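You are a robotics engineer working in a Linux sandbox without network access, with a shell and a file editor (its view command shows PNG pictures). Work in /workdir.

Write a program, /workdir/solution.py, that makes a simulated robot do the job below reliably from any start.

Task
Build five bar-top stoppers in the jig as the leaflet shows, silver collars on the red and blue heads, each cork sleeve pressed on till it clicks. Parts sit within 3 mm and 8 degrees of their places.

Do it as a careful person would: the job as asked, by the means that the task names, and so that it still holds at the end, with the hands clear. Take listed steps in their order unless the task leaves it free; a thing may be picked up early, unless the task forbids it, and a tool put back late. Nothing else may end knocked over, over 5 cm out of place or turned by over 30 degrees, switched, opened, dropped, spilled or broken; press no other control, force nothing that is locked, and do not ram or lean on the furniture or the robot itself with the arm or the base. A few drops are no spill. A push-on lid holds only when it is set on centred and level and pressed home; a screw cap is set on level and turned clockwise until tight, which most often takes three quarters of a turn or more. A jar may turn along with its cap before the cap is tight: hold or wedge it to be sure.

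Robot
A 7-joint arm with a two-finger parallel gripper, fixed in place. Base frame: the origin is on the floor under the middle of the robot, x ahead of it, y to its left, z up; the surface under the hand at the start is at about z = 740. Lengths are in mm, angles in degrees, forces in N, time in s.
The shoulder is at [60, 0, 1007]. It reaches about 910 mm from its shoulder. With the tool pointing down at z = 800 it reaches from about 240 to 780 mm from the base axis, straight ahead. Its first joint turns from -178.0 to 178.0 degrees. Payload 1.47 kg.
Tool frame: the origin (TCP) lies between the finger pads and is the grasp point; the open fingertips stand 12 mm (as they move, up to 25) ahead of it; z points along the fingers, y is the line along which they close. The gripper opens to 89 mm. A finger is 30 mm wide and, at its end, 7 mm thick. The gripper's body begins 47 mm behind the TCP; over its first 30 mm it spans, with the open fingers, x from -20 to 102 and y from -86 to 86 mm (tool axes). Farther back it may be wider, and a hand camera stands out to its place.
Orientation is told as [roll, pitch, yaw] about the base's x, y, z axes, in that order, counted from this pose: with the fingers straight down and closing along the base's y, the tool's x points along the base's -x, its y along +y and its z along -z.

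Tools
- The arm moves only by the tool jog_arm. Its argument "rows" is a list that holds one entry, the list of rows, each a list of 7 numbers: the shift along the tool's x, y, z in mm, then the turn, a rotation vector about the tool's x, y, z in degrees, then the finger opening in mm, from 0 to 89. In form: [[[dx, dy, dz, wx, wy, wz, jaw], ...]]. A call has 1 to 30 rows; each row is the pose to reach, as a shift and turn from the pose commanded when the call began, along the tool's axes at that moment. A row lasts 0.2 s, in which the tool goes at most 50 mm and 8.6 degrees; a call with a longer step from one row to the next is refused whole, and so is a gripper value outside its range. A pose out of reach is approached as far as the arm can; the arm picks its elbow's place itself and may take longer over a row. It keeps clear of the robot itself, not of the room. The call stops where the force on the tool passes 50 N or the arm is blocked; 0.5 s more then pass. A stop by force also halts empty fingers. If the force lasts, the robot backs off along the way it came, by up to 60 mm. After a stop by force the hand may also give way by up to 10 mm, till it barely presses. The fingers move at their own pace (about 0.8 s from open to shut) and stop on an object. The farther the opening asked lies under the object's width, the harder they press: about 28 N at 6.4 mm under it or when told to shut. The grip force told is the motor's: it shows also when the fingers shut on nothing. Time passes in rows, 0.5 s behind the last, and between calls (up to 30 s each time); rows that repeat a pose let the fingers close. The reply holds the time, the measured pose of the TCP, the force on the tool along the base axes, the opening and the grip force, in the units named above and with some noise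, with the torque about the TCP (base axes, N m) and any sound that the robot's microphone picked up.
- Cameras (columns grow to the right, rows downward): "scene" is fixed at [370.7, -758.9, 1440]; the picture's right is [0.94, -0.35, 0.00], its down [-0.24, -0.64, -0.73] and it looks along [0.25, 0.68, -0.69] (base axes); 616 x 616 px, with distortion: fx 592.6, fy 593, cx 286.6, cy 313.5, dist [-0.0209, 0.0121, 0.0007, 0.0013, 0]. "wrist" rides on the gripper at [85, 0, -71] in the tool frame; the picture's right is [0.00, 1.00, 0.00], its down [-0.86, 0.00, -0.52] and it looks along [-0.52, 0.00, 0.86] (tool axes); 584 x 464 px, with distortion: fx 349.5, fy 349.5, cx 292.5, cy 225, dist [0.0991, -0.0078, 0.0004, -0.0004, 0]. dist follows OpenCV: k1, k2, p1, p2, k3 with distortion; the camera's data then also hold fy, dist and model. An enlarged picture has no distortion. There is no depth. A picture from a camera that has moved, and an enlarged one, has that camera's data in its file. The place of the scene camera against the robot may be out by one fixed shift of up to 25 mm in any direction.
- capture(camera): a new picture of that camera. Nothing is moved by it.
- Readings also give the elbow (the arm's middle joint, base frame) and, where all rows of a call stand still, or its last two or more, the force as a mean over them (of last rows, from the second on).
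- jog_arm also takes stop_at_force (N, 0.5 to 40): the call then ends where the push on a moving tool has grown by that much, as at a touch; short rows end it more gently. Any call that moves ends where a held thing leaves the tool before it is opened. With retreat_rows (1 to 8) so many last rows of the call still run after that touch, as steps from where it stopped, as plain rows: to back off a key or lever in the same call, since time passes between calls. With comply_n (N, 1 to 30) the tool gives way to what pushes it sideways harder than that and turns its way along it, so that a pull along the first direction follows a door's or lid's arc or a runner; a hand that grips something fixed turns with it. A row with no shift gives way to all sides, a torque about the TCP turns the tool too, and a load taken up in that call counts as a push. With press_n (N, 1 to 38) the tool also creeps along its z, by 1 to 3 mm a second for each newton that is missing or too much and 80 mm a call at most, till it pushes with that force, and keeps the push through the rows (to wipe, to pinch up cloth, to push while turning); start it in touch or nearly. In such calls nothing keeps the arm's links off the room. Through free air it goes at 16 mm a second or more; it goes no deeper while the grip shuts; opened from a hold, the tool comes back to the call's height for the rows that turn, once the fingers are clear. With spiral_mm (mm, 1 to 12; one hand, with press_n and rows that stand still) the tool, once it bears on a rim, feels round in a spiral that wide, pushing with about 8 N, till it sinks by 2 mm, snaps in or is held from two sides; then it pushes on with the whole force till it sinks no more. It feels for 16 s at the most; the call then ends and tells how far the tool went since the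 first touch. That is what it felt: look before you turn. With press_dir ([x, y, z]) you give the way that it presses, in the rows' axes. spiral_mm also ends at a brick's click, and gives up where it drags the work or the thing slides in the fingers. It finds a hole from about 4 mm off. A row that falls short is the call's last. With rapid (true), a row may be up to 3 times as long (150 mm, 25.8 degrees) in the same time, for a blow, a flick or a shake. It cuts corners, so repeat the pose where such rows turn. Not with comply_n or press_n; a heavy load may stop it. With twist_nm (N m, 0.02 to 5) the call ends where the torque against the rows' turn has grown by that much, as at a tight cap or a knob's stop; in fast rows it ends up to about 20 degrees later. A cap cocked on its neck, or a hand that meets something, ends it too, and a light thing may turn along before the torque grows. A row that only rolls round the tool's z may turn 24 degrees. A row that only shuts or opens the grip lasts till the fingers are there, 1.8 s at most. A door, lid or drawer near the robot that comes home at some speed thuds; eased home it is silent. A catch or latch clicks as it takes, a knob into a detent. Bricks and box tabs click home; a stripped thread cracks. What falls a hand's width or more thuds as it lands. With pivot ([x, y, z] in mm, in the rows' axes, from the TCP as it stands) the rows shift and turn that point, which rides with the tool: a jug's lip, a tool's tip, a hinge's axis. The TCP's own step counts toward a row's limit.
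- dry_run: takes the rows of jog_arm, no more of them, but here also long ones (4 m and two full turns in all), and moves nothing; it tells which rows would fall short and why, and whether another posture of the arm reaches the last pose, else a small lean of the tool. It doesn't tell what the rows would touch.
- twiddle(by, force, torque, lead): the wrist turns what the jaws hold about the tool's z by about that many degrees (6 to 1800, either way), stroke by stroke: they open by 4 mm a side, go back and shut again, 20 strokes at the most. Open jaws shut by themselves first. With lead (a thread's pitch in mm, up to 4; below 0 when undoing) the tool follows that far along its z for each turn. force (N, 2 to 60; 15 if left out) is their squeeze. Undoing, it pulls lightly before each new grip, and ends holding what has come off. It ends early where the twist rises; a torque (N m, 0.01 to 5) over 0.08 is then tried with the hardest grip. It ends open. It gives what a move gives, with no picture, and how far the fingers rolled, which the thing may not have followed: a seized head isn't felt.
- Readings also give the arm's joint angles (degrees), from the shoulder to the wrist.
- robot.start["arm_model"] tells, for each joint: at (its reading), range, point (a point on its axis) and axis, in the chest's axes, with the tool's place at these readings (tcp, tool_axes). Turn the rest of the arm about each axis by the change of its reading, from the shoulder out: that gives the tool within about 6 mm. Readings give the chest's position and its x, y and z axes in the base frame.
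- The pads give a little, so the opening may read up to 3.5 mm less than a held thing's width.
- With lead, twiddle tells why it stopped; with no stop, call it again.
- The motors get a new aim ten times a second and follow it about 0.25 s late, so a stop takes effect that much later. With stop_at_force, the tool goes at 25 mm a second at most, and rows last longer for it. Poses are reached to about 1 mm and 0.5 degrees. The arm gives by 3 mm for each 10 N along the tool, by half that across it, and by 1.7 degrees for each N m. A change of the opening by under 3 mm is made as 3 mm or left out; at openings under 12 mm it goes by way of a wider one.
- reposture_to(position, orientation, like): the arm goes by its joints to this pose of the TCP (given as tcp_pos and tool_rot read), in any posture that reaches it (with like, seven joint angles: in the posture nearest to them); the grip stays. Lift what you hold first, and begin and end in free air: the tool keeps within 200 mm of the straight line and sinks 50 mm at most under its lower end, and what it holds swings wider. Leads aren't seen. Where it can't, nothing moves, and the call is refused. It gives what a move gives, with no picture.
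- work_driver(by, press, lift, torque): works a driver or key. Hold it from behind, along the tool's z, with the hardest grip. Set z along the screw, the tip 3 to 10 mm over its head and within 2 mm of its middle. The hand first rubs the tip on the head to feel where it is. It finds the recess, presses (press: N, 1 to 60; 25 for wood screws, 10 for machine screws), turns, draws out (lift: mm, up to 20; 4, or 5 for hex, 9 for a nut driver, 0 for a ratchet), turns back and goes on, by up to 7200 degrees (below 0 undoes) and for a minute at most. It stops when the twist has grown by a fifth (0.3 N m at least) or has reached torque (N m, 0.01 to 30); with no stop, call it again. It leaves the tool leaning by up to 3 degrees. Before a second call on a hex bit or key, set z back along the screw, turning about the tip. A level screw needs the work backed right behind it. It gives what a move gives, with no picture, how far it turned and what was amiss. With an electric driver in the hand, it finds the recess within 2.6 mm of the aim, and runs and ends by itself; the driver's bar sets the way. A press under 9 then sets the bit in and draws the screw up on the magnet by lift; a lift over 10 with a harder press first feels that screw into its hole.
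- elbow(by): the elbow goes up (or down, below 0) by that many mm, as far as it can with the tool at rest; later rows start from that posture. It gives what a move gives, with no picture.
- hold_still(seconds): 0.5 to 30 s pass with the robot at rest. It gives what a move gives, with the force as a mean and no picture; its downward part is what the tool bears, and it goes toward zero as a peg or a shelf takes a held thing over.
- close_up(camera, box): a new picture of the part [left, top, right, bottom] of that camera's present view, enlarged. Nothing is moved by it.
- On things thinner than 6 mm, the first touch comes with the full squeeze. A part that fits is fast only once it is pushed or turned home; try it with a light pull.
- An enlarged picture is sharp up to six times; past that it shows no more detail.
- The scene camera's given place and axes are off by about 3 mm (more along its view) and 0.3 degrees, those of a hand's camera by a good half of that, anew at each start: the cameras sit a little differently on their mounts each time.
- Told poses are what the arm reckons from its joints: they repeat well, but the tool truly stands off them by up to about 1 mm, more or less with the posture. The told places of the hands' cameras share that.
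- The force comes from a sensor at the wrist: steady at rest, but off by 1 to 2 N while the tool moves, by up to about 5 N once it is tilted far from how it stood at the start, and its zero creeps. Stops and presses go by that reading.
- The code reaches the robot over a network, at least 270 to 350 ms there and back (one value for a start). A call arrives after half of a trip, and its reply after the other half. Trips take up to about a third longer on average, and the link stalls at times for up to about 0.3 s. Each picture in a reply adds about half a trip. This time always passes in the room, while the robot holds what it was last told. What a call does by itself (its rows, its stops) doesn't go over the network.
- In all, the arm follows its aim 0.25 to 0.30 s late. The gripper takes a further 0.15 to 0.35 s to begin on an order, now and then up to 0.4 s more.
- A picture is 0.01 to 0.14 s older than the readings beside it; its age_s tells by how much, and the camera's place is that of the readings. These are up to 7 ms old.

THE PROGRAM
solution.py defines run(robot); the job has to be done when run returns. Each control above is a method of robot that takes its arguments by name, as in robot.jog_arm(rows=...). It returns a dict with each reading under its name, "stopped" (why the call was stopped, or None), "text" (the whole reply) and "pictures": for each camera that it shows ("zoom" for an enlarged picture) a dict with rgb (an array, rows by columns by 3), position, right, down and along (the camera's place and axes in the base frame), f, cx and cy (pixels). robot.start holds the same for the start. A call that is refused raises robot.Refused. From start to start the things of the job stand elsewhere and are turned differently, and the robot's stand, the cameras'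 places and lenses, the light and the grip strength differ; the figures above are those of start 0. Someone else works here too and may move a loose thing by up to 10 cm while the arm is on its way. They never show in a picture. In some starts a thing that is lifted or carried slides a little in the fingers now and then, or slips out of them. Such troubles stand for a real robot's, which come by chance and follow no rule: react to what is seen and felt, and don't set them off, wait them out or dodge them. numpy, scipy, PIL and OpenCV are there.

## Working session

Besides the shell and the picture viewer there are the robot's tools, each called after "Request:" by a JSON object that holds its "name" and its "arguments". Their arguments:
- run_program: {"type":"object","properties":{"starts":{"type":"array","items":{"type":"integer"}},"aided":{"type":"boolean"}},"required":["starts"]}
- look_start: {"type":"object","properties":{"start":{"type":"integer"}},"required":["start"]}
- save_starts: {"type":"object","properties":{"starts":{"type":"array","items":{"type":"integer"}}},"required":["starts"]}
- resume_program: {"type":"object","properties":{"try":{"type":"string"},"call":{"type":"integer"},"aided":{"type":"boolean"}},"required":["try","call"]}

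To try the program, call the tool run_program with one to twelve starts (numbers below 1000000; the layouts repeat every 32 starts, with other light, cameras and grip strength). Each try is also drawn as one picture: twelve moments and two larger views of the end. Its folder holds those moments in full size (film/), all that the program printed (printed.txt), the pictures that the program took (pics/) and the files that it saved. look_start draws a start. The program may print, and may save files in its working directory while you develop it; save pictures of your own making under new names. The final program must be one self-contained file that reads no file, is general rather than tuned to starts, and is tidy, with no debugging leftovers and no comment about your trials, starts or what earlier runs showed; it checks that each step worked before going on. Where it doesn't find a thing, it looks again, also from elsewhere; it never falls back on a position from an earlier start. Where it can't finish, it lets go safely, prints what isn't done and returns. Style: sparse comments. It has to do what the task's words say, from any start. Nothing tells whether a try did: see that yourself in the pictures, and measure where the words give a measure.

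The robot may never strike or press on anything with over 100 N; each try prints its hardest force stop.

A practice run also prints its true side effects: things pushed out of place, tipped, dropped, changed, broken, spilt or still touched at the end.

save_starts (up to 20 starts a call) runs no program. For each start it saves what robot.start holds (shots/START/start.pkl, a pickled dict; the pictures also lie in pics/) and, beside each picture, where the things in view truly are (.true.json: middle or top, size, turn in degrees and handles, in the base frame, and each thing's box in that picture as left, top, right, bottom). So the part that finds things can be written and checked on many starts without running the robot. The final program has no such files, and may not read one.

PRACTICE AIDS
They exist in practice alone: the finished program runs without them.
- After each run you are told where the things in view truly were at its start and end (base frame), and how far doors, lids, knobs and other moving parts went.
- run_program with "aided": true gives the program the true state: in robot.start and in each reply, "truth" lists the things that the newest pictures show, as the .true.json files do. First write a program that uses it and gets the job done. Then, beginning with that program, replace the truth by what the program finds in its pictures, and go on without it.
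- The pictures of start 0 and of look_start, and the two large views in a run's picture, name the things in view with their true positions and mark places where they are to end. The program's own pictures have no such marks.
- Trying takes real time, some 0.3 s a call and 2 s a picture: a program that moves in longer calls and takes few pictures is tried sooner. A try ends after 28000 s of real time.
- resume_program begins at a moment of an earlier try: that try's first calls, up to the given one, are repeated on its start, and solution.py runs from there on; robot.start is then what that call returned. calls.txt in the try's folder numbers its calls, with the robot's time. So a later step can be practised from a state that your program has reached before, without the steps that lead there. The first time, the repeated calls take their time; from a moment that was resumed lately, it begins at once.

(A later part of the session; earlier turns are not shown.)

Request:
{"name": "run_program", "arguments": {"starts": [16,17,18,19,20,21,22,23]}}

```text
start 16: the program ran to its end; ended at 829 s after 371 calls; force stops 0; side effects: none; picture: runs/021_start16/film.png
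truly, at the start (base frame, mm): stopper head middle [661.0, 420.0, 766.0], turned -108.0 degrees; stopper collar middle [755.0, 91.0, 744.0], turned -95.0 degrees; stopper head middle [564.0, 352.0, 766.0], turned -108.0 degrees; stopper collar middle [527.0, -50.0, 744.0], turned -72.0 degrees; stopper head middle [602.0, 470.0, 766.0], turned -108.0 degrees; stopper collar middle [757.0, -76.0, 744.0], turned 92.0 degrees; stopper head middle [642.0, 359.0, 766.0], turned -108.0 degrees; stopper collar middle [773.0, 253.0, 744.0], turned 78.0 degrees; stopper head middle [583.0, 411.0, 766.0], turned -108.0 degrees; stopper collar middle [452.0, 2.0, 744.0], turned 4.0 degrees; cork sleeve middle [637.0, -194.0, 756.0], turned -91.0 degrees; cork sleeve middle [636.0, -256.0, 756.0], turned -91.0 degrees; cork sleeve middle [635.0, -318.0, 756.0], turned -91.0 degrees; cork sleeve middle [709.0, -225.0, 756.0], turned -91.0 degrees; cork sleeve middle [708.0, -289.0, 756.0], turned -91.0 degrees; head tray middle [617.0, 400.0, 747.0], turned -108.0 degrees
truly, at the end (base frame, mm): stopper head middle [635.0, 186.0, 776.0], turned -144.0 degrees; stopper collar middle [635.0, 186.0, 776.0], turned -43.0 degrees; stopper head middle [635.0, 128.0, 776.0], turned -144.0 degrees; stopper collar middle [635.0, 12.0, 776.0], turned -16.0 degrees; stopper head middle [635.0, 70.0, 776.0], turned -138.0 degrees; stopper collar middle [635.0, 70.0, 776.0], turned 161.0 degrees; stopper head middle [635.0, 12.0, 776.0], turned -143.0 degrees; stopper collar middle [635.0, 128.0, 776.0], turned 101.0 degrees; stopper head middle [635.0, -46.0, 776.0], turned -139.0 degrees; stopper collar middle [635.0, -46.0, 776.0], turned 64.0 degrees; cork sleeve middle [635.0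, 186.0, 793.0], turned -139.0 degrees; cork sleeve middle [635.0, 70.0, 793.0], turned -109.0 degrees; cork sleeve middle [635.0, -46.0, 793.0], turned -11.0 degrees; cork sleeve middle [635.0, 128.0, 793.0], turned -32.0 degrees; cork sleeve middle [635.0, 12.0, 793.0], turned -37.0 degrees; leaflet middle [926.0, 81.0, 873.0], turned -89.0 degrees
All five stoppers are built, and each sleeve clicked.

start 17: the program ran to its end; ended at 964 s after 389 calls; force stops 0; side effects: none; picture: runs/021_start17/film.png
truly, at the start (base frame, mm): stopper head middle [553.0, 405.0, 766.0], turned -81.0 degrees; stopper collar middle [661.0, 78.0, 744.0], turned 39.0 degrees; stopper head middle [496.0, 301.0, 766.0], turned -81.0 degrees; stopper collar middle [478.0, 59.0, 744.0], turned -114.0 degrees; stopper head middle [477.0, 424.0, 766.0], turned -81.0 degrees; stopper collar middle [798.0, 268.0, 744.0], turned 54.0 degrees; stopper head middle [563.0, 342.0, 766.0], turned -81.0 degrees; stopper collar middle [655.0, -144.0, 744.0], turned 140.0 degrees; stopper head middle [487.0, 363.0, 766.0], turned -81.0 degrees; stopper collar middle [681.0, 14.0, 744.0], turned 5.0 degrees; cork sleeve middle [574.0, -275.0, 756.0], turned -111.0 degrees; cork sleeve middle [551.0, -333.0, 756.0], turned -111.0 degrees; cork sleeve middle [529.0, -391.0, 756.0], turned -111.0 degrees; cork sleeve middle [630.0, -329.0, 756.0], turned -111.0 degrees; cork sleeve middle [607.0, -389.0, 756.0], turned -111.0 degrees; sleeve tray middle [585.0, -346.0, 747.0], turned -111.0 degrees
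truly, at the end (base frame, mm): stopper head middle [585.0, 136.0, 776.0], turned -118.0 degrees; stopper collar middle [585.0, 136.0, 776.0], turned 77.0 degrees; stopper head middle [585.0, 78.0, 776.0], turned -114.0 degrees; stopper collar middle [585.0, 78.0, 776.0], turned -64.0 degrees; stopper head middle [585.0, 20.0, 776.0], turned -109.0 degrees; stopper collar middle [585.0, -96.0, 776.0], turned 49.0 degrees; stopper head middle [585.0, -38.0, 776.0], turned -122.0 degrees; stopper collar middle [585.0, -38.0, 776.0], turned -167.0 degrees; stopper head middle [585.0, -96.0, 776.0], turned -115.0 degrees; stopper collar middle [585.0, 20.0, 776.0], turned 75.0 degrees; cork sleeve middle [585.0, 136.0, 793.0], turned -136.0 degrees; cork sleeve middle [585.0, 20.0, 793.0], turned -127.0 degrees; cork sleeve middle [585.0, -96.0, 793.0], turned -120.0 degrees; cork sleeve middle [585.0, 78.0, 793.0], turned -132.0 degrees; cork sleeve middle [585.0, -38.0, 793.0], turned -115.0 degrees; leaflet middle [876.0, -15.0, 873.0], turned -90.0 degrees
All five stoppers are built, and each sleeve clicked.

start 18: the program ran to its end; ended at 1112 s after 465 calls; force stops 0; side effects: none; picture: runs/021_start18/film.png
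truly, at the start (base frame, mm): stopper head middle [600.0, 408.0, 766.0], turned -107.0 degrees; stopper collar middle [517.0, 2.0, 744.0], turned 60.0 degrees; stopper head middle [503.0, 340.0, 766.0], turned -107.0 degrees; stopper collar middle [734.0, 202.0, 744.0], turned 121.0 degrees; stopper head middle [540.0, 458.0, 766.0], turned -107.0 degrees; stopper collar middle [648.0, -94.0, 744.0], turned -70.0 degrees; stopper head middle [581.0, 347.0, 766.0], turned -107.0 degrees; stopper collar middle [726.0, -112.0, 744.0], turned -147.0 degrees; stopper head middle [521.0, 399.0, 766.0], turned -107.0 degrees; stopper collar middle [684.0, -1.0, 744.0], turned 41.0 degrees; cork sleeve middle [562.0, -270.0, 756.0], turned -83.0 degrees; cork sleeve middle [570.0, -332.0, 756.0], turned -83.0 degrees; cork sleeve middle [578.0, -393.0, 756.0], turned -83.0 degrees; cork sleeve middle [638.0, -291.0, 756.0], turned -83.0 degrees; cork sleeve middle [645.0, -355.0, 756.0], turned -83.0 degrees; sleeve tray middle [606.0, -327.0, 747.0], turned -83.0 degrees
truly, at the end (base frame, mm): stopper head middle [585.0, 136.0, 776.0], turned -138.0 degrees; stopper collar middle [585.0, 20.0, 776.0], turned 62.0 degrees; stopper head middle [585.0, 78.0, 776.0], turned -135.0 degrees; stopper collar middle [585.0, 78.0, 776.0], turned 153.0 degrees; stopper head middle [585.0, 20.0, 776.0], turned -144.0 degrees; stopper collar middle [585.0, -96.0, 776.0], turned -9.0 degrees; stopper head middle [585.0, -38.0, 776.0], turned -150.0 degrees; stopper collar middle [586.0, -38.0, 776.0], turned -135.0 degrees; stopper head middle [585.0, -96.0, 776.0], turned -138.0 degrees; stopper collar middle [585.0, 136.0, 776.0], turned 143.0 degrees; cork sleeve middle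 [585.0, -96.0, 793.0], turned -111.0 degrees; cork sleeve middle [585.0, 20.0, 793.0], turned -107.0 degrees; cork sleeve middle [585.0, 136.0, 793.0], turned -97.0 degrees; cork sleeve middle [585.0, -38.0, 793.0], turned -107.0 degrees; cork sleeve middle [585.0, 78.0, 793.0], turned -119.0 degrees; leaflet middle [869.0, 20.0, 873.0], turned -90.0 degrees
All five stoppers are built, and each sleeve clicked.

start 19: the program ran to its end; ended at 945 s after 384 calls; force stops 0; side effects: none; picture: runs/021_start19/film.png
truly, at the start (base frame, mm): stopper head middle [695.0, 209.0, 766.0], turned -120.0 degrees; stopper collar middle [769.0, -410.0, 744.0], turned -99.0 degrees; stopper head middle [585.0, 163.0, 766.0], turned -120.0 degrees; stopper collar middle [543.0, -122.0, 744.0], turned 165.0 degrees; stopper head middle [647.0, 270.0, 766.0], turned -120.0 degrees; stopper collar middle [550.0, -34.0, 744.0], turned 85.0 degrees; stopper head middle [663.0, 153.0, 766.0], turned -120.0 degrees; stopper collar middle [749.0, -173.0, 744.0], turned -122.0 degrees; stopper head middle [616.0, 217.0, 766.0], turned -120.0 degrees; stopper collar middle [564.0, -202.0, 744.0], turned -179.0 degrees; cork sleeve middle [467.0, -460.0, 756.0], turned -52.0 degrees; cork sleeve middle [505.0, -509.0, 756.0], turned -52.0 degrees; cork sleeve middle [543.0, -557.0, 756.0], turned -52.0 degrees; cork sleeve middle [542.0, -439.0, 756.0], turned -52.0 degrees; cork sleeve middle [582.0, -490.0, 756.0], turned -52.0 degrees
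truly, at the end (base frame, mm): stopper head middle [635.0, -14.0, 776.0], turned -151.0 degrees; stopper collar middle [635.0, -14.0, 776.0], turned -89.0 degrees; stopper head middle [635.0, -72.0, 776.0], turned -138.0 degrees; stopper collar middle [635.0, -188.0, 776.0], turned -137.0 degrees; stopper head middle [635.0, -130.0, 776.0], turned -141.0 degrees; stopper collar middle [635.0, -130.0, 776.0], turned 147.0 degrees; stopper head middle [635.0, -188.0, 776.0], turned -122.0 degrees; stopper collar middle [635.0, -72.0, 776.0], turned -154.0 degrees; stopper head middle [635.0, -246.0, 776.0], turned -134.0 degrees; stopper collar middle [635.0, -246.0, 776.0], turned -109.0 degrees; cork sleeve middle [635.0, -130.0, 793.0], turned -73.0 degrees; cork sleeve middle [635.0, -72.0, 793.0], turned -66.0 degrees; cork sleeve middle [635.0, -14.0, 793.0], turned -42.0 degrees; cork sleeve middle [635.0, -246.0, 793.0], turned -70.0 degrees; cork sleeve middle [635.0, -188.0, 793.0], turned -64.0 degrees; leaflet middle [896.0, -143.0, 873.0], turned -92.0 degrees
All five stoppers are built, and each sleeve clicked.

start 20: the program ran to its end; ended at 933 s after 394 calls; force stops 0; side effects: none; picture: runs/021_start20/film.png
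truly, at the start (base frame, mm): stopper head middle [622.0, 345.0, 766.0], turned -74.0 degrees; stopper collar middle [757.0, -298.0, 744.0], turned 91.0 degrees; stopper head middle [578.0, 235.0, 766.0], turned -74.0 degrees; stopper collar middle [505.0, -199.0, 744.0], turned -11.0 degrees; stopper head middle [545.0, 354.0, 766.0], turned -74.0 degrees; stopper collar middle [762.0, -229.0, 744.0], turned 116.0 degrees; stopper head middle [639.0, 283.0, 766.0], turned -74.0 degrees; stopper collar middle [702.0, -42.0, 744.0], turned -87.0 degrees; stopper head middle [561.0, 295.0, 766.0], turned -74.0 degrees; stopper collar middle [533.0, -87.0, 744.0], turned -119.0 degrees; cork sleeve middle [557.0, -293.0, 756.0], turned -107.0 degrees; cork sleeve middle [539.0, -352.0, 756.0], turned -107.0 degrees; cork sleeve middle [521.0, -412.0, 756.0], turned -107.0 degrees; cork sleeve middle [617.0, -342.0, 756.0], turned -107.0 degrees; cork sleeve middle [599.0, -403.0, 756.0], turned -107.0 degrees; head tray middle [596.0, 304.0, 747.0], turned -74.0 degrees
truly, at the end (base frame, mm): stopper head middle [635.0, 86.0, 776.0], turned -108.0 degrees; stopper collar middle [635.0, 86.0, 776.0], turned 91.0 degrees; stopper head middle [635.0, 28.0, 776.0], turned -90.0 degrees; stopper collar middle [635.0, 28.0, 776.0], turned -27.0 degrees; stopper head middle [635.0, -30.0, 776.0], turned -105.0 degrees; stopper collar middle [635.0, -30.0, 776.0], turned 158.0 degrees; stopper head middle [635.0, -88.0, 776.0], turned -94.0 degrees; stopper collar middle [635.0, -88.0, 776.0], turned -45.0 degrees; stopper head middle [635.0, -146.0, 776.0], turned -106.0 degrees; stopper collar middle [635.0, -146.0, 776.0], turned -70.0 degrees; cork sleeve middle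 [635.0, -146.0, 793.0], turned -115.0 degrees; cork sleeve middle [635.0, -30.0, 793.0], turned -133.0 degrees; cork sleeve middle [635.0, 86.0, 793.0], turned -124.0 degrees; cork sleeve middle [635.0, -88.0, 793.0], turned -115.0 degrees; cork sleeve middle [635.0, 28.0, 793.0], turned -120.0 degrees; leaflet middle [920.0, -2.0, 873.0], turned -86.0 degrees
All five stoppers are built, and each sleeve clicked.

start 21: the program ran to its end; ended at 930 s after 398 calls; force stops 0; side effects: none; picture: runs/021_start21/film.png
truly, at the start (base frame, mm): stopper head middle [624.0, 412.0, 766.0], turned -70.0 degrees; stopper collar middle [668.0, 136.0, 744.0], turned 129.0 degrees; stopper head middle [588.0, 299.0, 766.0], turned -70.0 degrees; stopper collar middle [492.0, -44.0, 744.0], turned 46.0 degrees; stopper head middle [546.0, 416.0, 766.0], turned -70.0 degrees; stopper collar middle [684.0, -79.0, 744.0], turned -23.0 degrees; stopper collar middle [479.0, 98.0, 744.0], turned -74.0 degrees; stopper head middle [567.0, 357.0, 766.0], turned -70.0 degrees; stopper collar middle [654.0, -165.0, 744.0], turned -29.0 degrees; cork sleeve middle [461.0, -245.0, 756.0], turned -83.0 degrees; cork sleeve middle [469.0, -307.0, 756.0], turned -83.0 degrees; cork sleeve middle [476.0, -368.0, 756.0], turned -83.0 degrees; cork sleeve middle [536.0, -267.0, 756.0], turned -83.0 degrees; cork sleeve middle [544.0, -330.0, 756.0], turned -83.0 degrees; sleeve tray middle [504.0, -303.0, 747.0], turned -83.0 degrees
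truly, at the end (base frame, mm): stopper head middle [585.0, 136.0, 776.0], turned -109.0 degrees; stopper collar middle [585.0, 136.0, 776.0], turned 164.0 degrees; stopper head middle [585.0, 78.0, 776.0], turned -101.0 degrees; stopper collar middle [585.0, -38.0, 776.0], turned 103.0 degrees; stopper head middle [585.0, 20.0, 776.0], turned -114.0 degrees; stopper collar middle [586.0, 20.0, 776.0], turned 45.0 degrees; stopper head middle [585.0, -38.0, 776.0], turned -92.0 degrees; stopper collar middle [585.0, 78.0, 776.0], turned -56.0 degrees; stopper head middle [585.0, -96.0, 776.0], turned -108.0 degrees; stopper collar middle [586.0, -96.0, 776.0], turned 26.0 degrees; cork sleeve middle [585.0, 136.0, 793.0], turned -92.0 degrees; cork sleeve middle [585.0, 78.0, 793.0], turned -5.0 degrees; cork sleeve middle [585.0, -96.0, 793.0], turned -94.0 degrees; cork sleeve middle [585.0, -38.0, 793.0], turned -139.0 degrees; cork sleeve middle [585.0, 20.0, 793.0], turned -91.0 degrees; leaflet middle [874.0, -9.0, 873.0], turned -88.0 degrees
All five stoppers are built, and each sleeve clicked.

start 22: the program ran to its end; ended at 916 s after 385 calls; force stops 0; side effects: none; picture: runs/021_start22/film.png
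truly, at the start (base frame, mm): stopper head middle [623.0, 509.0, 766.0], turned -121.0 degrees; stopper collar middle [693.0, 190.0, 744.0], turned -145.0 degrees; stopper head middle [513.0, 465.0, 766.0], turned -121.0 degrees; stopper collar middle [640.0, 51.0, 744.0], turned 151.0 degrees; stopper head middle [577.0, 571.0, 766.0], turned -121.0 degrees; stopper collar middle [471.0, 120.0, 744.0], turned -25.0 degrees; stopper head middle [590.0, 454.0, 766.0], turned -121.0 degrees; stopper collar middle [464.0, 241.0, 744.0], turned 73.0 degrees; stopper head middle [545.0, 518.0, 766.0], turned -121.0 degrees; stopper collar middle [725.0, -250.0, 744.0], turned -87.0 degrees; cork sleeve middle [546.0, -95.0, 756.0], turned -123.0 degrees; cork sleeve middle [512.0, -148.0, 756.0], turned -123.0 degrees; cork sleeve middle [479.0, -200.0, 756.0], turned -123.0 degrees; cork sleeve middle [590.0, -160.0, 756.0], turned -123.0 degrees; cork sleeve middle [555.0, -213.0, 756.0], turned -123.0 degrees
truly, at the end (base frame, mm): stopper head middle [585.0, 236.0, 776.0], turned -154.0 degrees; stopper collar middle [585.0, 235.0, 776.0], turned -119.0 degrees; stopper head middle [585.0, 178.0, 776.0], turned -149.0 degrees; stopper collar middle [585.0, 178.0, 776.0], turned 166.0 degrees; stopper head middle [585.0, 120.0, 776.0], turned -162.0 degrees; stopper collar middle [585.0, 120.0, 776.0], turned 18.0 degrees; stopper head middle [585.0, 62.0, 776.0], turned -168.0 degrees; stopper collar middle [585.0, 62.0, 776.0], turned 82.0 degrees; stopper head middle [585.0, 4.0, 776.0], turned -177.0 degrees; stopper collar middle [585.0, 4.0, 776.0], turned -42.0 degrees; cork sleeve middle [585.0, 236.0, 793.0], turned -71.0 degrees; cork sleeve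 middle [585.0, 178.0, 793.0], turned -49.0 degrees; cork sleeve middle [585.0, 4.0, 793.0], turned -28.0 degrees; cork sleeve middle [585.0, 120.0, 793.0], turned -70.0 degrees; cork sleeve middle [585.0, 62.0, 793.0], turned -68.0 degrees; leaflet middle [834.0, 37.0, 873.0], turned -90.0 degrees
All five stoppers are built, and each sleeve clicked.

start 23: the program ran to its end; ended at 952 s after 394 calls; force stops 0; side effects: none; picture: runs/021_start23/film.png
truly, at the start (base frame, mm): stopper head middle [740.0, 276.0, 766.0], turned -92.0 degrees; stopper collar middle [775.0, 45.0, 744.0], turned 78.0 degrees; stopper head middle [664.0, 185.0, 766.0], turned -92.0 degrees; stopper collar middle [607.0, -44.0, 744.0], turned -70.0 degrees; stopper head middle [670.0, 309.0, 766.0], turned -92.0 degrees; stopper collar middle [456.0, 177.0, 744.0], turned -56.0 degrees; stopper head middle [738.0, 212.0, 766.0], turned -92.0 degrees; stopper collar middle [561.0, 42.0, 744.0], turned 151.0 degrees; stopper head middle [667.0, 247.0, 766.0], turned -92.0 degrees; stopper collar middle [775.0, 92.0, 744.0], turned 101.0 degrees; cork sleeve middle [553.0, -333.0, 756.0], turned -77.0 degrees; cork sleeve middle [567.0, -393.0, 756.0], turned -77.0 degrees; cork sleeve middle [580.0, -454.0, 756.0], turned -77.0 degrees; cork sleeve middle [630.0, -346.0, 756.0], turned -77.0 degrees; cork sleeve middle [644.0, -409.0, 756.0], turned -77.0 degrees; sleeve tray middle [602.0, -385.0, 747.0], turned -77.0 degrees
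truly, at the end (base frame, mm): stopper head middle [685.0, 36.0, 776.0], turned -110.0 degrees; stopper collar middle [685.0, 36.0, 776.0], turned 133.0 degrees; stopper head middle [685.0, -22.0, 776.0], turned -107.0 degrees; stopper collar middle [685.0, -22.0, 776.0], turned -17.0 degrees; stopper head middle [685.0, -80.0, 776.0], turned -120.0 degrees; stopper collar middle [685.0, -196.0, 776.0], turned -63.0 degrees; stopper head middle [685.0, -138.0, 776.0], turned -108.0 degrees; stopper collar middle [685.0, -138.0, 776.0], turned -167.0 degrees; stopper head middle [685.0, -196.0, 776.0], turned -115.0 degrees; stopper collar middle [685.0, -80.0, 776.0], turned 169.0 degrees; cork sleeve middle [685.0, -22.0, 793.0], turned -96.0 degrees; cork sleeve middle [685.0, -138.0, 793.0], turned -90.0 degrees; cork sleeve middle [685.0, -196.0, 793.0], turned -86.0 degrees; cork sleeve middle [685.0, 36.0, 793.0], turned -75.0 degrees; cork sleeve middle [685.0, -80.0, 793.0], turned -81.0 degrees; leaflet middle [937.0, -121.0, 873.0], turned -91.0 degrees
All five stoppers are built, and each sleeve clicked.
```

```bash
cd /workdir && ls runs/021_start16 runs/021_start16/film && head -20 runs/021_start18/calls.txt | cut -c1-260 && for s in 16 17 18 19 20 21 22 23; do echo "== $s"; cat runs/021_start$s/printed.txt; done
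```

```text
runs/021_start16:
calls.txt
film
film.png
pics
printed.txt
solution.py

runs/021_start16/film:
00_0s.png
01_49s.png
02_74s.png
03_113s.png
04_144s.png
05_202s.png
06_258s.png
07_365s.png
08_454s.png
09_624s.png
10_731s.png
11_829s.png
1 3.4 s reposture_to
2 3.7 s capture
3 5.3 s reposture_to
4 5.7 s capture
5 8.1 s reposture_to
6 8.4 s capture
7 10.1 s reposture_to
8 10.4 s capture
9 12.3 s reposture_to
10 12.6 s capture
11 20.2 s jog_arm
12 20.5 s capture
13 24.2 s jog_arm
14 24.5 s capture
15 28.2 s jog_arm
16 28.5 s capture
17 32.3 s jog_arm
18 32.6 s capture
19 44.5 s jog_arm
20 44.8 s capture
== 16
All five stoppers are built, and each sleeve clicked.
== 17
All five stoppers are built, and each sleeve clicked.
== 18
All five stoppers are built, and each sleeve clicked.
== 19
All five stoppers are built, and each sleeve clicked.
== 20
All five stoppers are built, and each sleeve clicked.
== 21
All five stoppers are built, and each sleeve clicked.
== 22
All five stoppers are built, and each sleeve clicked.
== 23
All five stoppers are built, and each sleeve clicked.
```

View /workdir/runs/021_start18/film.png

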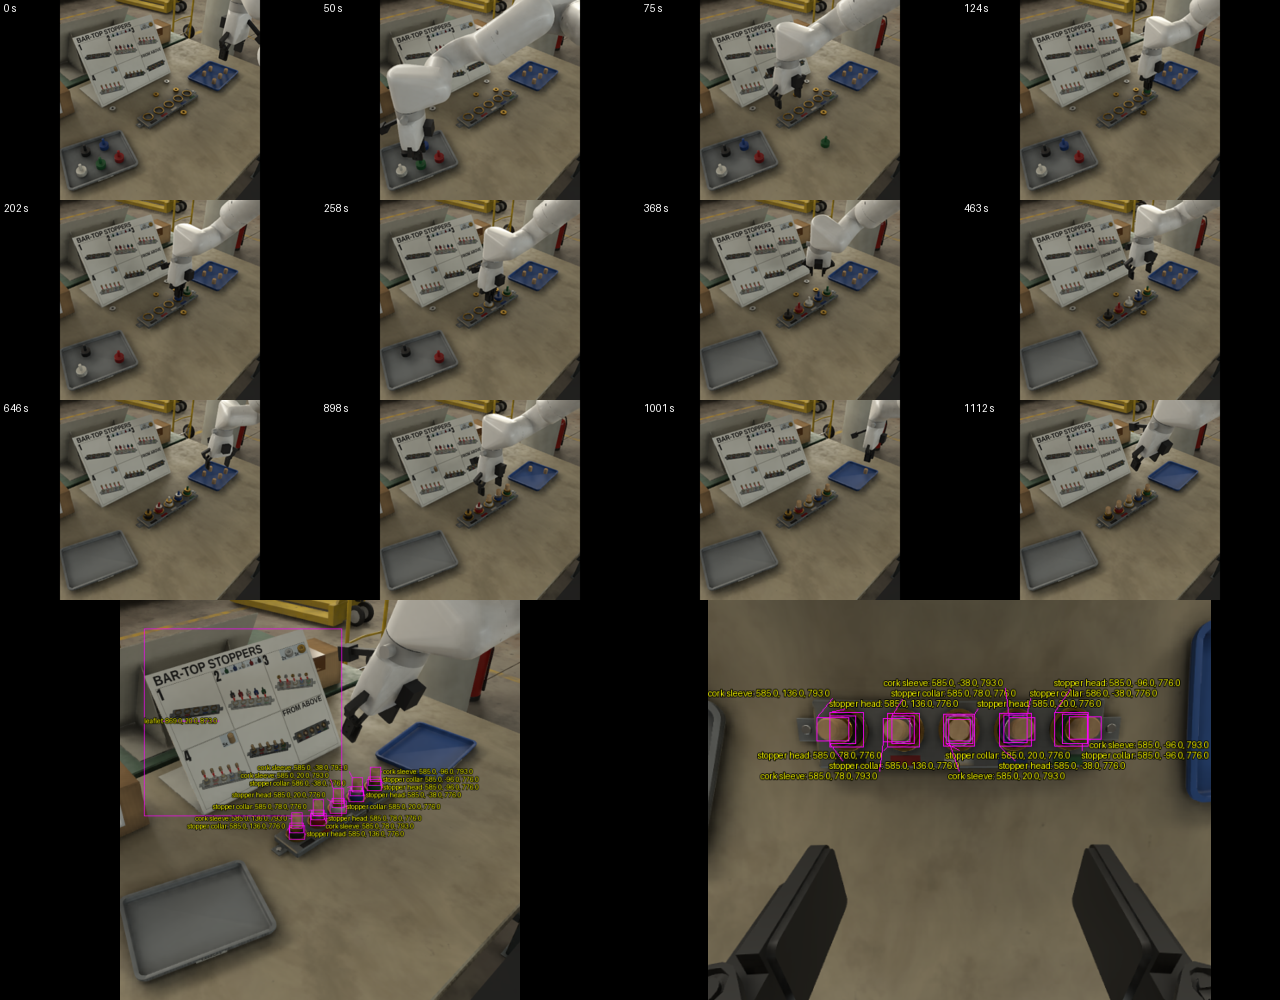

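Request:
{"name": "run_program", "arguments": {"starts": [24,25,26,27,28,29,30,31]}}

```text
start 24: the program ran to its end; ended at 908 s after 396 calls; force stops 0; side effects: none; picture: runs/022_start24/film.png
truly, at the start (base frame, mm): stopper head middle [625.0, 375.0, 766.0], turned -86.0 degrees; stopper collar middle [747.0, -111.0, 744.0], turned 6.0 degrees; stopper head middle [560.0, 276.0, 766.0], turned -86.0 degrees; stopper collar middle [737.0, 172.0, 744.0], turned -160.0 degrees; stopper head middle [551.0, 399.0, 766.0], turned -86.0 degrees; stopper collar middle [764.0, 113.0, 744.0], turned -108.0 degrees; stopper head middle [630.0, 311.0, 766.0], turned -86.0 degrees; stopper collar middle [505.0, 59.0, 744.0], turned 59.0 degrees; stopper head middle [555.0, 338.0, 766.0], turned -86.0 degrees; stopper collar middle [608.0, -116.0, 744.0], turned 54.0 degrees; cork sleeve middle [656.0, -318.0, 756.0], turned -84.0 degrees; cork sleeve middle [663.0, -379.0, 756.0], turned -84.0 degrees; cork sleeve middle [670.0, -441.0, 756.0], turned -84.0 degrees; cork sleeve middle [731.0, -339.0, 756.0], turned -84.0 degrees; cork sleeve middle [738.0, -403.0, 756.0], turned -84.0 degrees; head tray middle [591.0, 340.0, 747.0], turned -86.0 degrees
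truly, at the end (base frame, mm): stopper head middle [685.0, 86.0, 776.0], turned -122.0 degrees; stopper collar middle [685.0, -29.0, 776.0], turned 37.0 degrees; stopper head middle [685.0, 28.0, 776.0], turned -105.0 degrees; stopper collar middle [685.0, 28.0, 776.0], turned -117.0 degrees; stopper head middle [685.0, -30.0, 776.0], turned -126.0 degrees; stopper collar middle [685.0, 86.0, 776.0], turned -57.0 degrees; stopper head middle [685.0, -88.0, 776.0], turned -104.0 degrees; stopper collar middle [685.0, -88.0, 776.0], turned 100.0 degrees; stopper head middle [685.0, -146.0, 776.0], turned -113.0 degrees; stopper collar middle [685.0, -146.0, 776.0], turned 90.0 degrees; cork sleeve middle [685.0, 86.0, 793.0], turned -95.0 degrees; cork sleeve middle [685.0, -30.0, 793.0], turned -93.0 degrees; cork sleeve middle [685.0, -146.0, 793.0], turned -102.0 degrees; cork sleeve middle [685.0, 28.0, 793.0], turned -85.0 degrees; cork sleeve middle [685.0, -88.0, 793.0], turned -79.0 degrees; leaflet middle [952.0, -54.0, 873.0], turned -90.0 degrees
All five stoppers are built, and each sleeve clicked.

start 25: the program ran to its end; ended at 897 s after 410 calls; force stops 0; side effects: none; picture: runs/022_start25/film.png
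truly, at the start (base frame, mm): stopper head middle [597.0, 410.0, 766.0], turned -65.0 degrees; stopper collar middle [700.0, 20.0, 744.0], turned 25.0 degrees; stopper head middle [572.0, 295.0, 766.0], turned -65.0 degrees; stopper collar middle [707.0, 105.0, 744.0], turned -29.0 degrees; stopper head middle [519.0, 407.0, 766.0], turned -65.0 degrees; stopper collar middle [643.0, 119.0, 744.0], turned -1.0 degrees; stopper head middle [624.0, 352.0, 766.0], turned -65.0 degrees; stopper collar middle [688.0, 197.0, 744.0], turned 31.0 degrees; stopper head middle [546.0, 351.0, 766.0], turned -65.0 degrees; stopper collar middle [770.0, 311.0, 744.0], turned 136.0 degrees; cork sleeve middle [553.0, -229.0, 756.0], turned -91.0 degrees; cork sleeve middle [552.0, -291.0, 756.0], turned -91.0 degrees; cork sleeve middle [551.0, -353.0, 756.0], turned -91.0 degrees; cork sleeve middle [624.0, -260.0, 756.0], turned -91.0 degrees; cork sleeve middle [624.0, -324.0, 756.0], turned -91.0 degrees; sleeve tray middle [588.0, -292.0, 747.0], turned -91.0 degrees
truly, at the end (base frame, mm): stopper head middle [585.0, 136.0, 776.0], turned -93.0 degrees; stopper collar middle [585.0, -96.0, 776.0], turned 85.0 degrees; stopper head middle [585.0, 78.0, 776.0], turned -85.0 degrees; stopper collar middle [585.0, -38.0, 776.0], turned 2.0 degrees; stopper head middle [585.0, 20.0, 776.0], turned -108.0 degrees; stopper collar middle [585.0, 20.0, 776.0], turned -78.0 degrees; stopper head middle [585.0, -38.0, 776.0], turned -96.0 degrees; stopper collar middle [586.0, 78.0, 776.0], turned 52.0 degrees; stopper head middle [585.0, -96.0, 776.0], turned -87.0 degrees; stopper collar middle [585.0, 136.0, 776.0], turned 156.0 degrees; cork sleeve middle [585.0, -96.0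, 793.0], turned -107.0 degrees; cork sleeve middle [585.0, 20.0, 793.0], turned -105.0 degrees; cork sleeve middle [585.0, 136.0, 793.0], turned -106.0 degrees; cork sleeve middle [585.0, -38.0, 793.0], turned -105.0 degrees; cork sleeve middle [585.0, 78.0, 793.0], turned -103.0 degrees; leaflet middle [849.0, -3.0, 873.0], turned -90.0 degrees
All five stoppers are built, and each sleeve clicked.

start 26: the program ran to its end; ended at 939 s after 395 calls; force stops 0; side effects: none; picture: runs/022_start26/film.png
truly, at the start (base frame, mm): stopper head middle [617.0, 311.0, 766.0], turned -107.0 degrees; stopper collar middle [480.0, -105.0, 744.0], turned -35.0 degrees; stopper head middle [521.0, 243.0, 766.0], turned -107.0 degrees; stopper collar middle [697.0, -140.0, 744.0], turned -48.0 degrees; stopper head middle [557.0, 361.0, 766.0], turned -107.0 degrees; stopper collar middle [421.0, -64.0, 744.0], turned 77.0 degrees; stopper head middle [599.0, 250.0, 766.0], turned -107.0 degrees; stopper collar middle [747.0, 233.0, 744.0], turned 42.0 degrees; stopper head middle [539.0, 302.0, 766.0], turned -107.0 degrees; stopper collar middle [678.0, 0.0, 744.0], turned 108.0 degrees; cork sleeve middle [506.0, -421.0, 756.0], turned -61.0 degrees; cork sleeve middle [536.0, -475.0, 756.0], turned -61.0 degrees; cork sleeve middle [566.0, -530.0, 756.0], turned -61.0 degrees; cork sleeve middle [584.0, -413.0, 756.0], turned -61.0 degrees; cork sleeve middle [614.0, -469.0, 756.0], turned -61.0 degrees
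truly, at the end (base frame, mm): stopper head middle [585.0, 36.0, 776.0], turned -128.0 degrees; stopper collar middle [586.0, -196.0, 776.0], turned 31.0 degrees; stopper head middle [585.0, -22.0, 776.0], turned -131.0 degrees; stopper collar middle [585.0, -138.0, 776.0], turned -61.0 degrees; stopper head middle [585.0, -80.0, 776.0], turned -138.0 degrees; stopper collar middle [585.0, 36.0, 776.0], turned 127.0 degrees; stopper head middle [585.0, -138.0, 776.0], turned -119.0 degrees; stopper collar middle [585.0, -22.0, 776.0], turned 75.0 degrees; stopper head middle [585.0, -196.0, 776.0], turned -131.0 degrees; stopper collar middle [585.0, -80.0, 776.0], turned 143.0 degrees; cork sleeve middle [585.0, -138.0, 793.0], turned -74.0 degrees; cork sleeve middle [585.0, -22.0, 793.0], turned -86.0 degrees; cork sleeve middle [585.0, 36.0, 793.0], turned -55.0 degrees; cork sleeve middle [585.0, -196.0, 793.0], turned -66.0 degrees; cork sleeve middle [585.0, -80.0, 793.0], turned -64.0 degrees; leaflet middle [841.0, -62.0, 873.0], turned -90.0 degrees
All five stoppers are built, and each sleeve clicked.

start 27: the program ran to its end; ended at 824 s after 369 calls; force stops 0; side effects: none; picture: runs/022_start27/film.png
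truly, at the start (base frame, mm): stopper head middle [562.0, 393.0, 766.0], turned -117.0 degrees; stopper collar middle [751.0, -130.0, 744.0], turned -178.0 degrees; stopper head middle [455.0, 342.0, 766.0], turned -117.0 degrees; stopper collar middle [663.0, -158.0, 744.0], turned -111.0 degrees; stopper head middle [512.0, 452.0, 766.0], turned -117.0 degrees; stopper collar middle [716.0, 24.0, 744.0], turned -71.0 degrees; stopper head middle [533.0, 336.0, 766.0], turned -117.0 degrees; stopper collar middle [742.0, 240.0, 744.0], turned -140.0 degrees; stopper head middle [484.0, 397.0, 766.0], turned -117.0 degrees; stopper collar middle [666.0, 164.0, 744.0], turned 71.0 degrees; cork sleeve middle [491.0, -271.0, 756.0], turned -78.0 degrees; cork sleeve middle [503.0, -332.0, 756.0], turned -78.0 degrees; cork sleeve middle [516.0, -393.0, 756.0], turned -78.0 degrees; cork sleeve middle [567.0, -286.0, 756.0], turned -78.0 degrees; cork sleeve middle [580.0, -349.0, 756.0], turned -78.0 degrees; sleeve tray middle [539.0, -325.0, 747.0], turned -78.0 degrees
truly, at the end (base frame, mm): stopper head middle [585.0, 136.0, 776.0], turned -156.0 degrees; stopper collar middle [584.0, -96.0, 776.0], turned 172.0 degrees; stopper head middle [585.0, 78.0, 776.0], turned -144.0 degrees; stopper collar middle [585.0, -38.0, 776.0], turned -56.0 degrees; stopper head middle [585.0, 20.0, 776.0], turned -161.0 degrees; stopper collar middle [585.0, 20.0, 776.0], turned -22.0 degrees; stopper head middle [585.0, -38.0, 776.0], turned -157.0 degrees; stopper collar middle [585.0, 78.0, 776.0], turned -117.0 degrees; stopper head middle [585.0, -96.0, 776.0], turned -149.0 degrees; stopper collar middle [585.0, 136.0, 776.0], turned 115.0 degrees; cork sleeve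 middle [585.0, 136.0, 793.0], turned -79.0 degrees; cork sleeve middle [585.0, 20.0, 793.0], turned 29.0 degrees; cork sleeve middle [585.0, -96.0, 793.0], turned -87.0 degrees; cork sleeve middle [585.0, 78.0, 793.0], turned -48.0 degrees; cork sleeve middle [585.0, -38.0, 793.0], turned -73.0 degrees; leaflet middle [884.0, 16.0, 873.0], turned -90.0 degrees
All five stoppers are built, and each sleeve clicked.

start 28: the program ran to its end; ended at 880 s after 377 calls; force stops 0; side effects: none; picture: runs/022_start28/film.png
truly, at the start (base frame, mm): stopper head middle [668.0, 289.0, 766.0], turned -87.0 degrees; stopper collar middle [725.0, 103.0, 744.0], turned -95.0 degrees; stopper head middle [601.0, 192.0, 766.0], turned -87.0 degrees; stopper collar middle [729.0, -19.0, 744.0], turned -59.0 degrees; stopper head middle [594.0, 315.0, 766.0], turned -87.0 degrees; stopper collar middle [764.0, -120.0, 744.0], turned -90.0 degrees; stopper head middle [671.0, 225.0, 766.0], turned -87.0 degrees; stopper collar middle [737.0, 47.0, 744.0], turned 61.0 degrees; stopper head middle [598.0, 253.0, 766.0], turned -87.0 degrees; stopper collar middle [510.0, -239.0, 744.0], turned -104.0 degrees; cork sleeve middle [675.0, -369.0, 756.0], turned -93.0 degrees; cork sleeve middle [671.0, -431.0, 756.0], turned -93.0 degrees; cork sleeve middle [668.0, -492.0, 756.0], turned -93.0 degrees; cork sleeve middle [745.0, -403.0, 756.0], turned -93.0 degrees; cork sleeve middle [742.0, -466.0, 756.0], turned -93.0 degrees
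truly, at the end (base frame, mm): stopper head middle [635.0, 36.0, 776.0], turned -113.0 degrees; stopper collar middle [635.0, 36.0, 776.0], turned -133.0 degrees; stopper head middle [635.0, -22.0, 776.0], turned -98.0 degrees; stopper collar middle [635.0, -22.0, 776.0], turned 5.0 degrees; stopper head middle [635.0, -80.0, 776.0], turned -101.0 degrees; stopper collar middle [635.0, -80.0, 776.0], turned -22.0 degrees; stopper head middle [635.0, -138.0, 776.0], turned -93.0 degrees; stopper collar middle [635.0, -138.0, 776.0], turned 21.0 degrees; stopper head middle [635.0, -196.0, 776.0], turned -104.0 degrees; stopper collar middle [635.0, -196.0, 776.0], turned -15.0 degrees; cork sleeve middle [635.0, 36.0, 793.0], turned -42.0 degrees; cork sleeve middle [635.0, -80.0, 793.0], turned -110.0 degrees; cork sleeve middle [635.0, -196.0, 793.0], turned -83.0 degrees; cork sleeve middle [635.0, -22.0, 793.0], turned -93.0 degrees; cork sleeve middle [635.0, -138.0, 793.0], turned -88.0 degrees; leaflet middle [928.0, -87.0, 873.0], turned -90.0 degrees
All five stoppers are built, and each sleeve clicked.

start 29: the program ran to its end; ended at 2729 s after 1003 calls; force stops 0; side effects: none; picture: runs/022_start29/film.png
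truly, at the start (base frame, mm): stopper head middle [512.0, 431.0, 766.0], turned -56.0 degrees; stopper collar middle [679.0, 102.0, 744.0], turned 72.0 degrees; stopper head middle [505.0, 313.0, 766.0], turned -56.0 degrees; stopper collar middle [862.0, -202.0, 744.0], turned 49.0 degrees; stopper head middle [436.0, 416.0, 766.0], turned -56.0 degrees; stopper collar middle [681.0, 189.0, 744.0], turned -129.0 degrees; stopper head middle [548.0, 378.0, 766.0], turned -56.0 degrees; stopper collar middle [701.0, 29.0, 744.0], turned -34.0 degrees; stopper head middle [471.0, 364.0, 766.0], turned -56.0 degrees; stopper collar middle [506.0, 23.0, 744.0], turned 66.0 degrees; cork sleeve middle [555.0, -278.0, 756.0], turned -98.0 degrees; cork sleeve middle [547.0, -340.0, 756.0], turned -98.0 degrees; cork sleeve middle [538.0, -401.0, 756.0], turned -98.0 degrees; cork sleeve middle [622.0, -318.0, 756.0], turned -98.0 degrees; cork sleeve middle [614.0, -381.0, 756.0], turned -98.0 degrees; sleeve tray middle [582.0, -345.0, 747.0], turned -98.0 degrees
truly, at the end (base frame, mm): stopper head middle [585.0, 136.0, 776.0], turned -99.0 degrees; stopper collar middle [585.0, 136.0, 776.0], turned 141.0 degrees; stopper head middle [585.0, 78.0, 776.0], turned -79.0 degrees; stopper collar middle [862.0, -202.0, 744.0], turned 49.0 degrees; stopper head middle [585.0, 20.0, 776.0], turned -92.0 degrees; stopper collar middle [585.0, -96.0, 776.0], turned -84.0 degrees; stopper head middle [585.0, -38.0, 776.0], turned -90.0 degrees; stopper collar middle [585.0, 78.0, 776.0], turned 65.0 degrees; stopper head middle [585.0, -96.0, 776.0], turned -83.0 degrees; stopper collar middle [586.0, 20.0, 776.0], turned 134.0 degrees; cork sleeve middle [585.0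, 136.0, 793.0], turned -112.0 degrees; cork sleeve middle [585.0, 20.0, 793.0], turned -111.0 degrees; cork sleeve middle [538.0, -401.0, 756.0], turned -98.0 degrees; cork sleeve middle [585.0, 78.0, 793.0], turned -106.0 degrees; cork sleeve middle [585.0, -96.0, 793.0], turned -110.0 degrees; leaflet middle [880.0, 80.0, 873.0], turned -91.0 degrees
The collar of the blue stopper: no silver collar was found where the fingers can take it.
The collar of the blue stopper: no silver collar was found where the fingers can take it.
Not done: blue stopper: collar

start 30: the program ran to its end; ended at 896 s after 395 calls; force stops 0; side effects: none; picture: runs/022_start30/film.png
truly, at the start (base frame, mm): stopper head middle [525.0, 262.0, 766.0], turned -103.0 degrees; stopper collar middle [455.0, -92.0, 744.0], turned 139.0 degrees; stopper head middle [433.0, 187.0, 766.0], turned -103.0 degrees; stopper collar middle [678.0, 148.0, 744.0], turned 32.0 degrees; stopper head middle [462.0, 308.0, 766.0], turned -103.0 degrees; stopper collar middle [391.0, -70.0, 744.0], turned -33.0 degrees; stopper head middle [510.0, 200.0, 766.0], turned -103.0 degrees; stopper collar middle [626.0, 163.0, 744.0], turned -26.0 degrees; stopper head middle [447.0, 247.0, 766.0], turned -103.0 degrees; stopper collar middle [678.0, -220.0, 744.0], turned 72.0 degrees; cork sleeve middle [499.0, -352.0, 756.0], turned -104.0 degrees; cork sleeve middle [484.0, -413.0, 756.0], turned -104.0 degrees; cork sleeve middle [469.0, -473.0, 756.0], turned -104.0 degrees; cork sleeve middle [562.0, -398.0, 756.0], turned -104.0 degrees; cork sleeve middle [546.0, -461.0, 756.0], turned -104.0 degrees; head tray middle [482.0, 239.0, 747.0], turned -103.0 degrees
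truly, at the end (base frame, mm): stopper head middle [585.0, 36.0, 776.0], turned -123.0 degrees; stopper collar middle [585.0, -80.0, 776.0], turned -166.0 degrees; stopper head middle [585.0, -22.0, 776.0], turned -123.0 degrees; stopper collar middle [585.0, -22.0, 776.0], turned 45.0 degrees; stopper head middle [585.0, -80.0, 776.0], turned -137.0 degrees; stopper collar middle [586.0, 36.0, 776.0], turned -108.0 degrees; stopper head middle [585.0, -138.0, 776.0], turned -121.0 degrees; stopper collar middle [585.0, -138.0, 776.0], turned -21.0 degrees; stopper head middle [585.0, -196.0, 776.0], turned -135.0 degrees; stopper collar middle [585.0, -197.0, 776.0], turned 117.0 degrees; cork sleeve middle [585.0, -196.0, 793.0], turned -117.0 degrees; cork sleeve middle [585.0, -80.0, 793.0], turned -109.0 degrees; cork sleeve middle [585.0, 36.0, 793.0], turned -111.0 degrees; cork sleeve middle [585.0, -138.0, 793.0], turned -110.0 degrees; cork sleeve middle [585.0, -22.0, 793.0], turned -110.0 degrees; leaflet middle [846.0, -159.0, 873.0], turned -79.0 degrees
All five stoppers are built, and each sleeve clicked.

start 31: the program ran to its end; ended at 960 s after 395 calls; force stops 0; side effects: none; picture: runs/022_start31/film.png
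truly, at the start (base frame, mm): stopper head middle [552.0, 431.0, 766.0], turned -83.0 degrees; stopper collar middle [509.0, 182.0, 744.0], turned 8.0 degrees; stopper head middle [492.0, 328.0, 766.0], turned -83.0 degrees; stopper collar middle [663.0, -40.0, 744.0], turned 29.0 degrees; stopper head middle [476.0, 451.0, 766.0], turned -83.0 degrees; stopper collar middle [669.0, 286.0, 744.0], turned -67.0 degrees; stopper head middle [560.0, 367.0, 766.0], turned -83.0 degrees; stopper collar middle [720.0, 33.0, 744.0], turned -174.0 degrees; stopper head middle [484.0, 390.0, 766.0], turned -83.0 degrees; stopper collar middle [727.0, -260.0, 744.0], turned -72.0 degrees; cork sleeve middle [519.0, -248.0, 756.0], turned -72.0 degrees; cork sleeve middle [539.0, -307.0, 756.0], turned -72.0 degrees; cork sleeve middle [558.0, -365.0, 756.0], turned -72.0 degrees; cork sleeve middle [597.0, -254.0, 756.0], turned -72.0 degrees; cork sleeve middle [617.0, -314.0, 756.0], turned -72.0 degrees; sleeve tray middle [573.0, -295.0, 747.0], turned -72.0 degrees
truly, at the end (base frame, mm): stopper head middle [585.0, 136.0, 776.0], turned -120.0 degrees; stopper collar middle [585.0, 136.0, 776.0], turned -5.0 degrees; stopper head middle [585.0, 78.0, 776.0], turned -121.0 degrees; stopper collar middle [585.0, 78.0, 776.0], turned 74.0 degrees; stopper head middle [585.0, 20.0, 776.0], turned -119.0 degrees; stopper collar middle [585.0, 20.0, 776.0], turned -48.0 degrees; stopper head middle [585.0, -38.0, 776.0], turned -119.0 degrees; stopper collar middle [586.0, -38.0, 776.0], turned -74.0 degrees; stopper head middle [585.0, -96.0, 776.0], turned -113.0 degrees; stopper collar middle [585.0, -96.0, 776.0], turned -44.0 degrees; cork sleeve middle [585.0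, 78.0, 793.0], turned -94.0 degrees; cork sleeve middle [585.0, 20.0, 793.0], turned -109.0 degrees; cork sleeve middle [585.0, -96.0, 793.0], turned -85.0 degrees; cork sleeve middle [585.0, 136.0, 793.0], turned -73.0 degrees; cork sleeve middle [585.0, -38.0, 793.0], turned -84.0 degrees; leaflet middle [870.0, -18.0, 873.0], turned -90.0 degrees
All five stoppers are built, and each sleeve clicked.
```

```bash
cd /workdir && ls runs/021_start18/pics | head -8 && ls runs/021_start18/pics | tail -12 && ls runs/021_start18/pics | wc -l && cat mont.py | head -40
```

```text
000_scene.json
000_scene.png
000_wrist.json
000_wrist.png
002_wrist.json
002_wrist.png
005_wrist.json
005_wrist.png
504_zoom.json
504_zoom.png
506_zoom.json
506_zoom.png
508_zoom.json
508_zoom.png
510_zoom.json
510_zoom.png
512_zoom.json
512_zoom.png
514_zoom.json
514_zoom.png
244
import sys, cv2, numpy as np
def mont(files, out, cols, w=None):
    ims=[cv2.imread(f) if isinstance(f,str) else f for f in files]
    if w: ims=[cv2.resize(i,(w,int(i.shape[0]*w/i.shape[1])),interpolation=cv2.INTER_AREA if w<i.shape[1] else cv2.INTER_CUBIC) for i in ims]
    H=max(i.shape[0] for i in ims); W=max(i.shape[1] for i in ims)
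    rows=(len(ims)+cols-1)//cols
    o=np.zeros((rows*H,cols*W,3),np.uint8)
    for k,i in enumerate(ims):
        r,c=divmod(k,cols); o[r*H:r*H+i.shape[0],c*W:c*W+i.shape[1]]=i
    cv2.imwrite(out,o)
if __name__=='__main__':
    mont(sys.argv[4:],sys.argv[1],int(sys.argv[2]),int(sys.argv[3]) or None)
```

View /workdir/runs/022_start29/film.png

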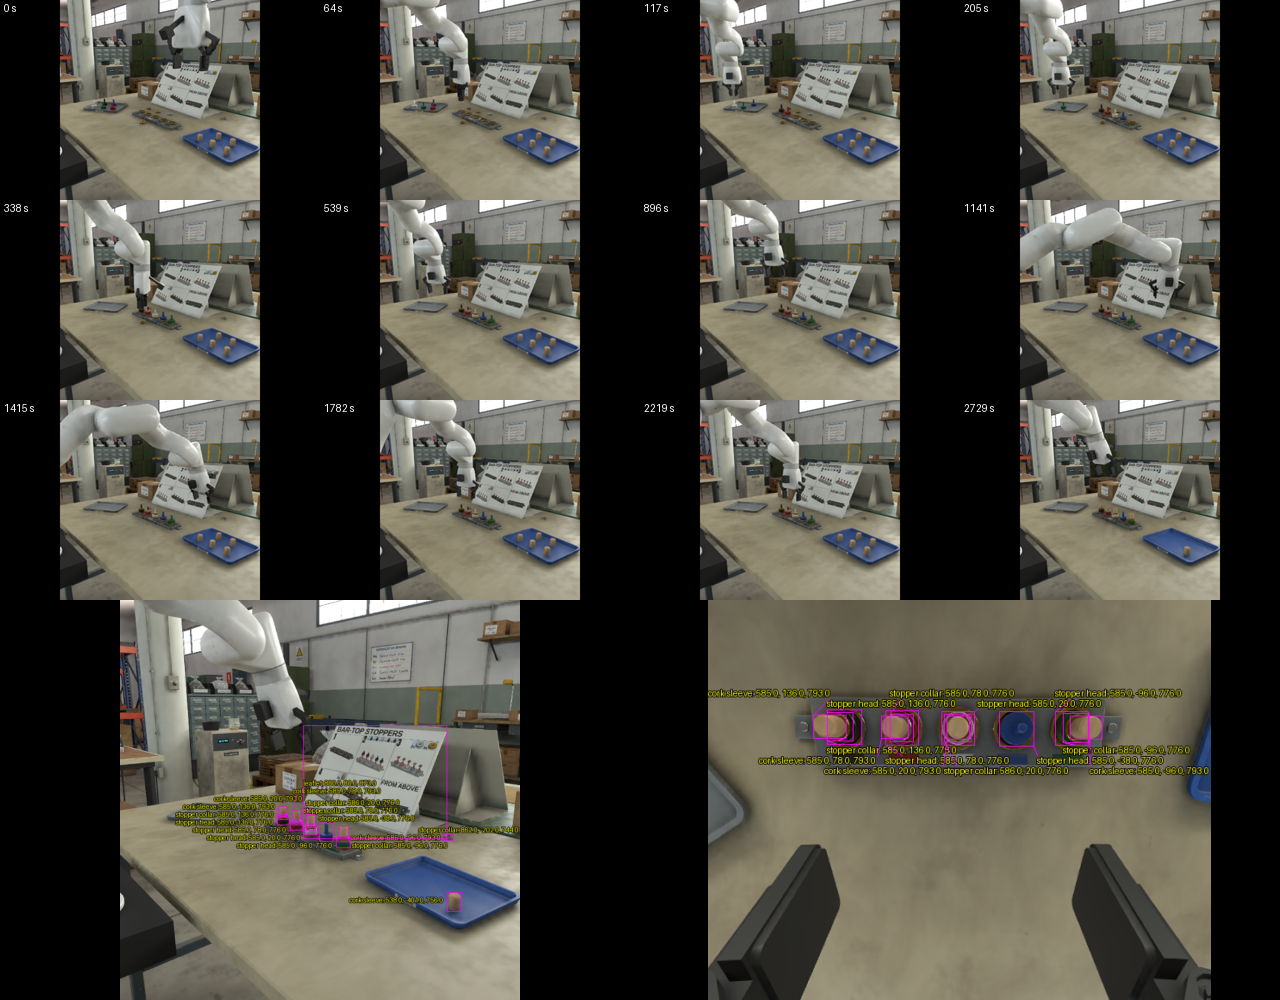

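```bash
cd /workdir && cp solution.py solution_v5.py && rm -rf src_v5 && cp -r src src_v5 && ls; ls runs/022_start29/pics | head -30; python3 mont.py /tmp/m29.png 3 0 runs/022_start29/pics/000_scene.png $(ls runs/022_start29/pics/*_wrist.png | sed -n 2,6p)
```

```text
anom.py
ba.py
build.sh
dims.py
e.py
geo.py
lib0.py
mont.py
o.png
pic.py
pics
runs
shots
solution.py
solution_v5.py
src
src_v1
src_v2
src_v3
src_v4
src_v5
start0
t_b.py
t_col.py
t_e.py
t_f.py
t_g.py
t_h.py
t_m.py
t_p.py
t_r.py
t_r2.py
t_rel.py
t_s.py
t_scan.py
t_u.py
t_z.py
tmp
tools.py
tr.sh
000_scene.json
000_scene.png
000_wrist.json
000_wrist.png
002_wrist.json
002_wrist.png
005_wrist.json
005_wrist.png
007_wrist.json
007_wrist.png
010_wrist.json
010_wrist.png
012_wrist.json
012_wrist.png
015_wrist.json
015_wrist.png
017_wrist.json
017_wrist.png
020_wrist.json
020_wrist.png
022_wrist.json
022_wrist.png
025_wrist.json
025_wrist.png
028_zoom.json
028_zoom.png
034_zoom.json
034_zoom.png
038_zoom.json
038_zoom.png
```

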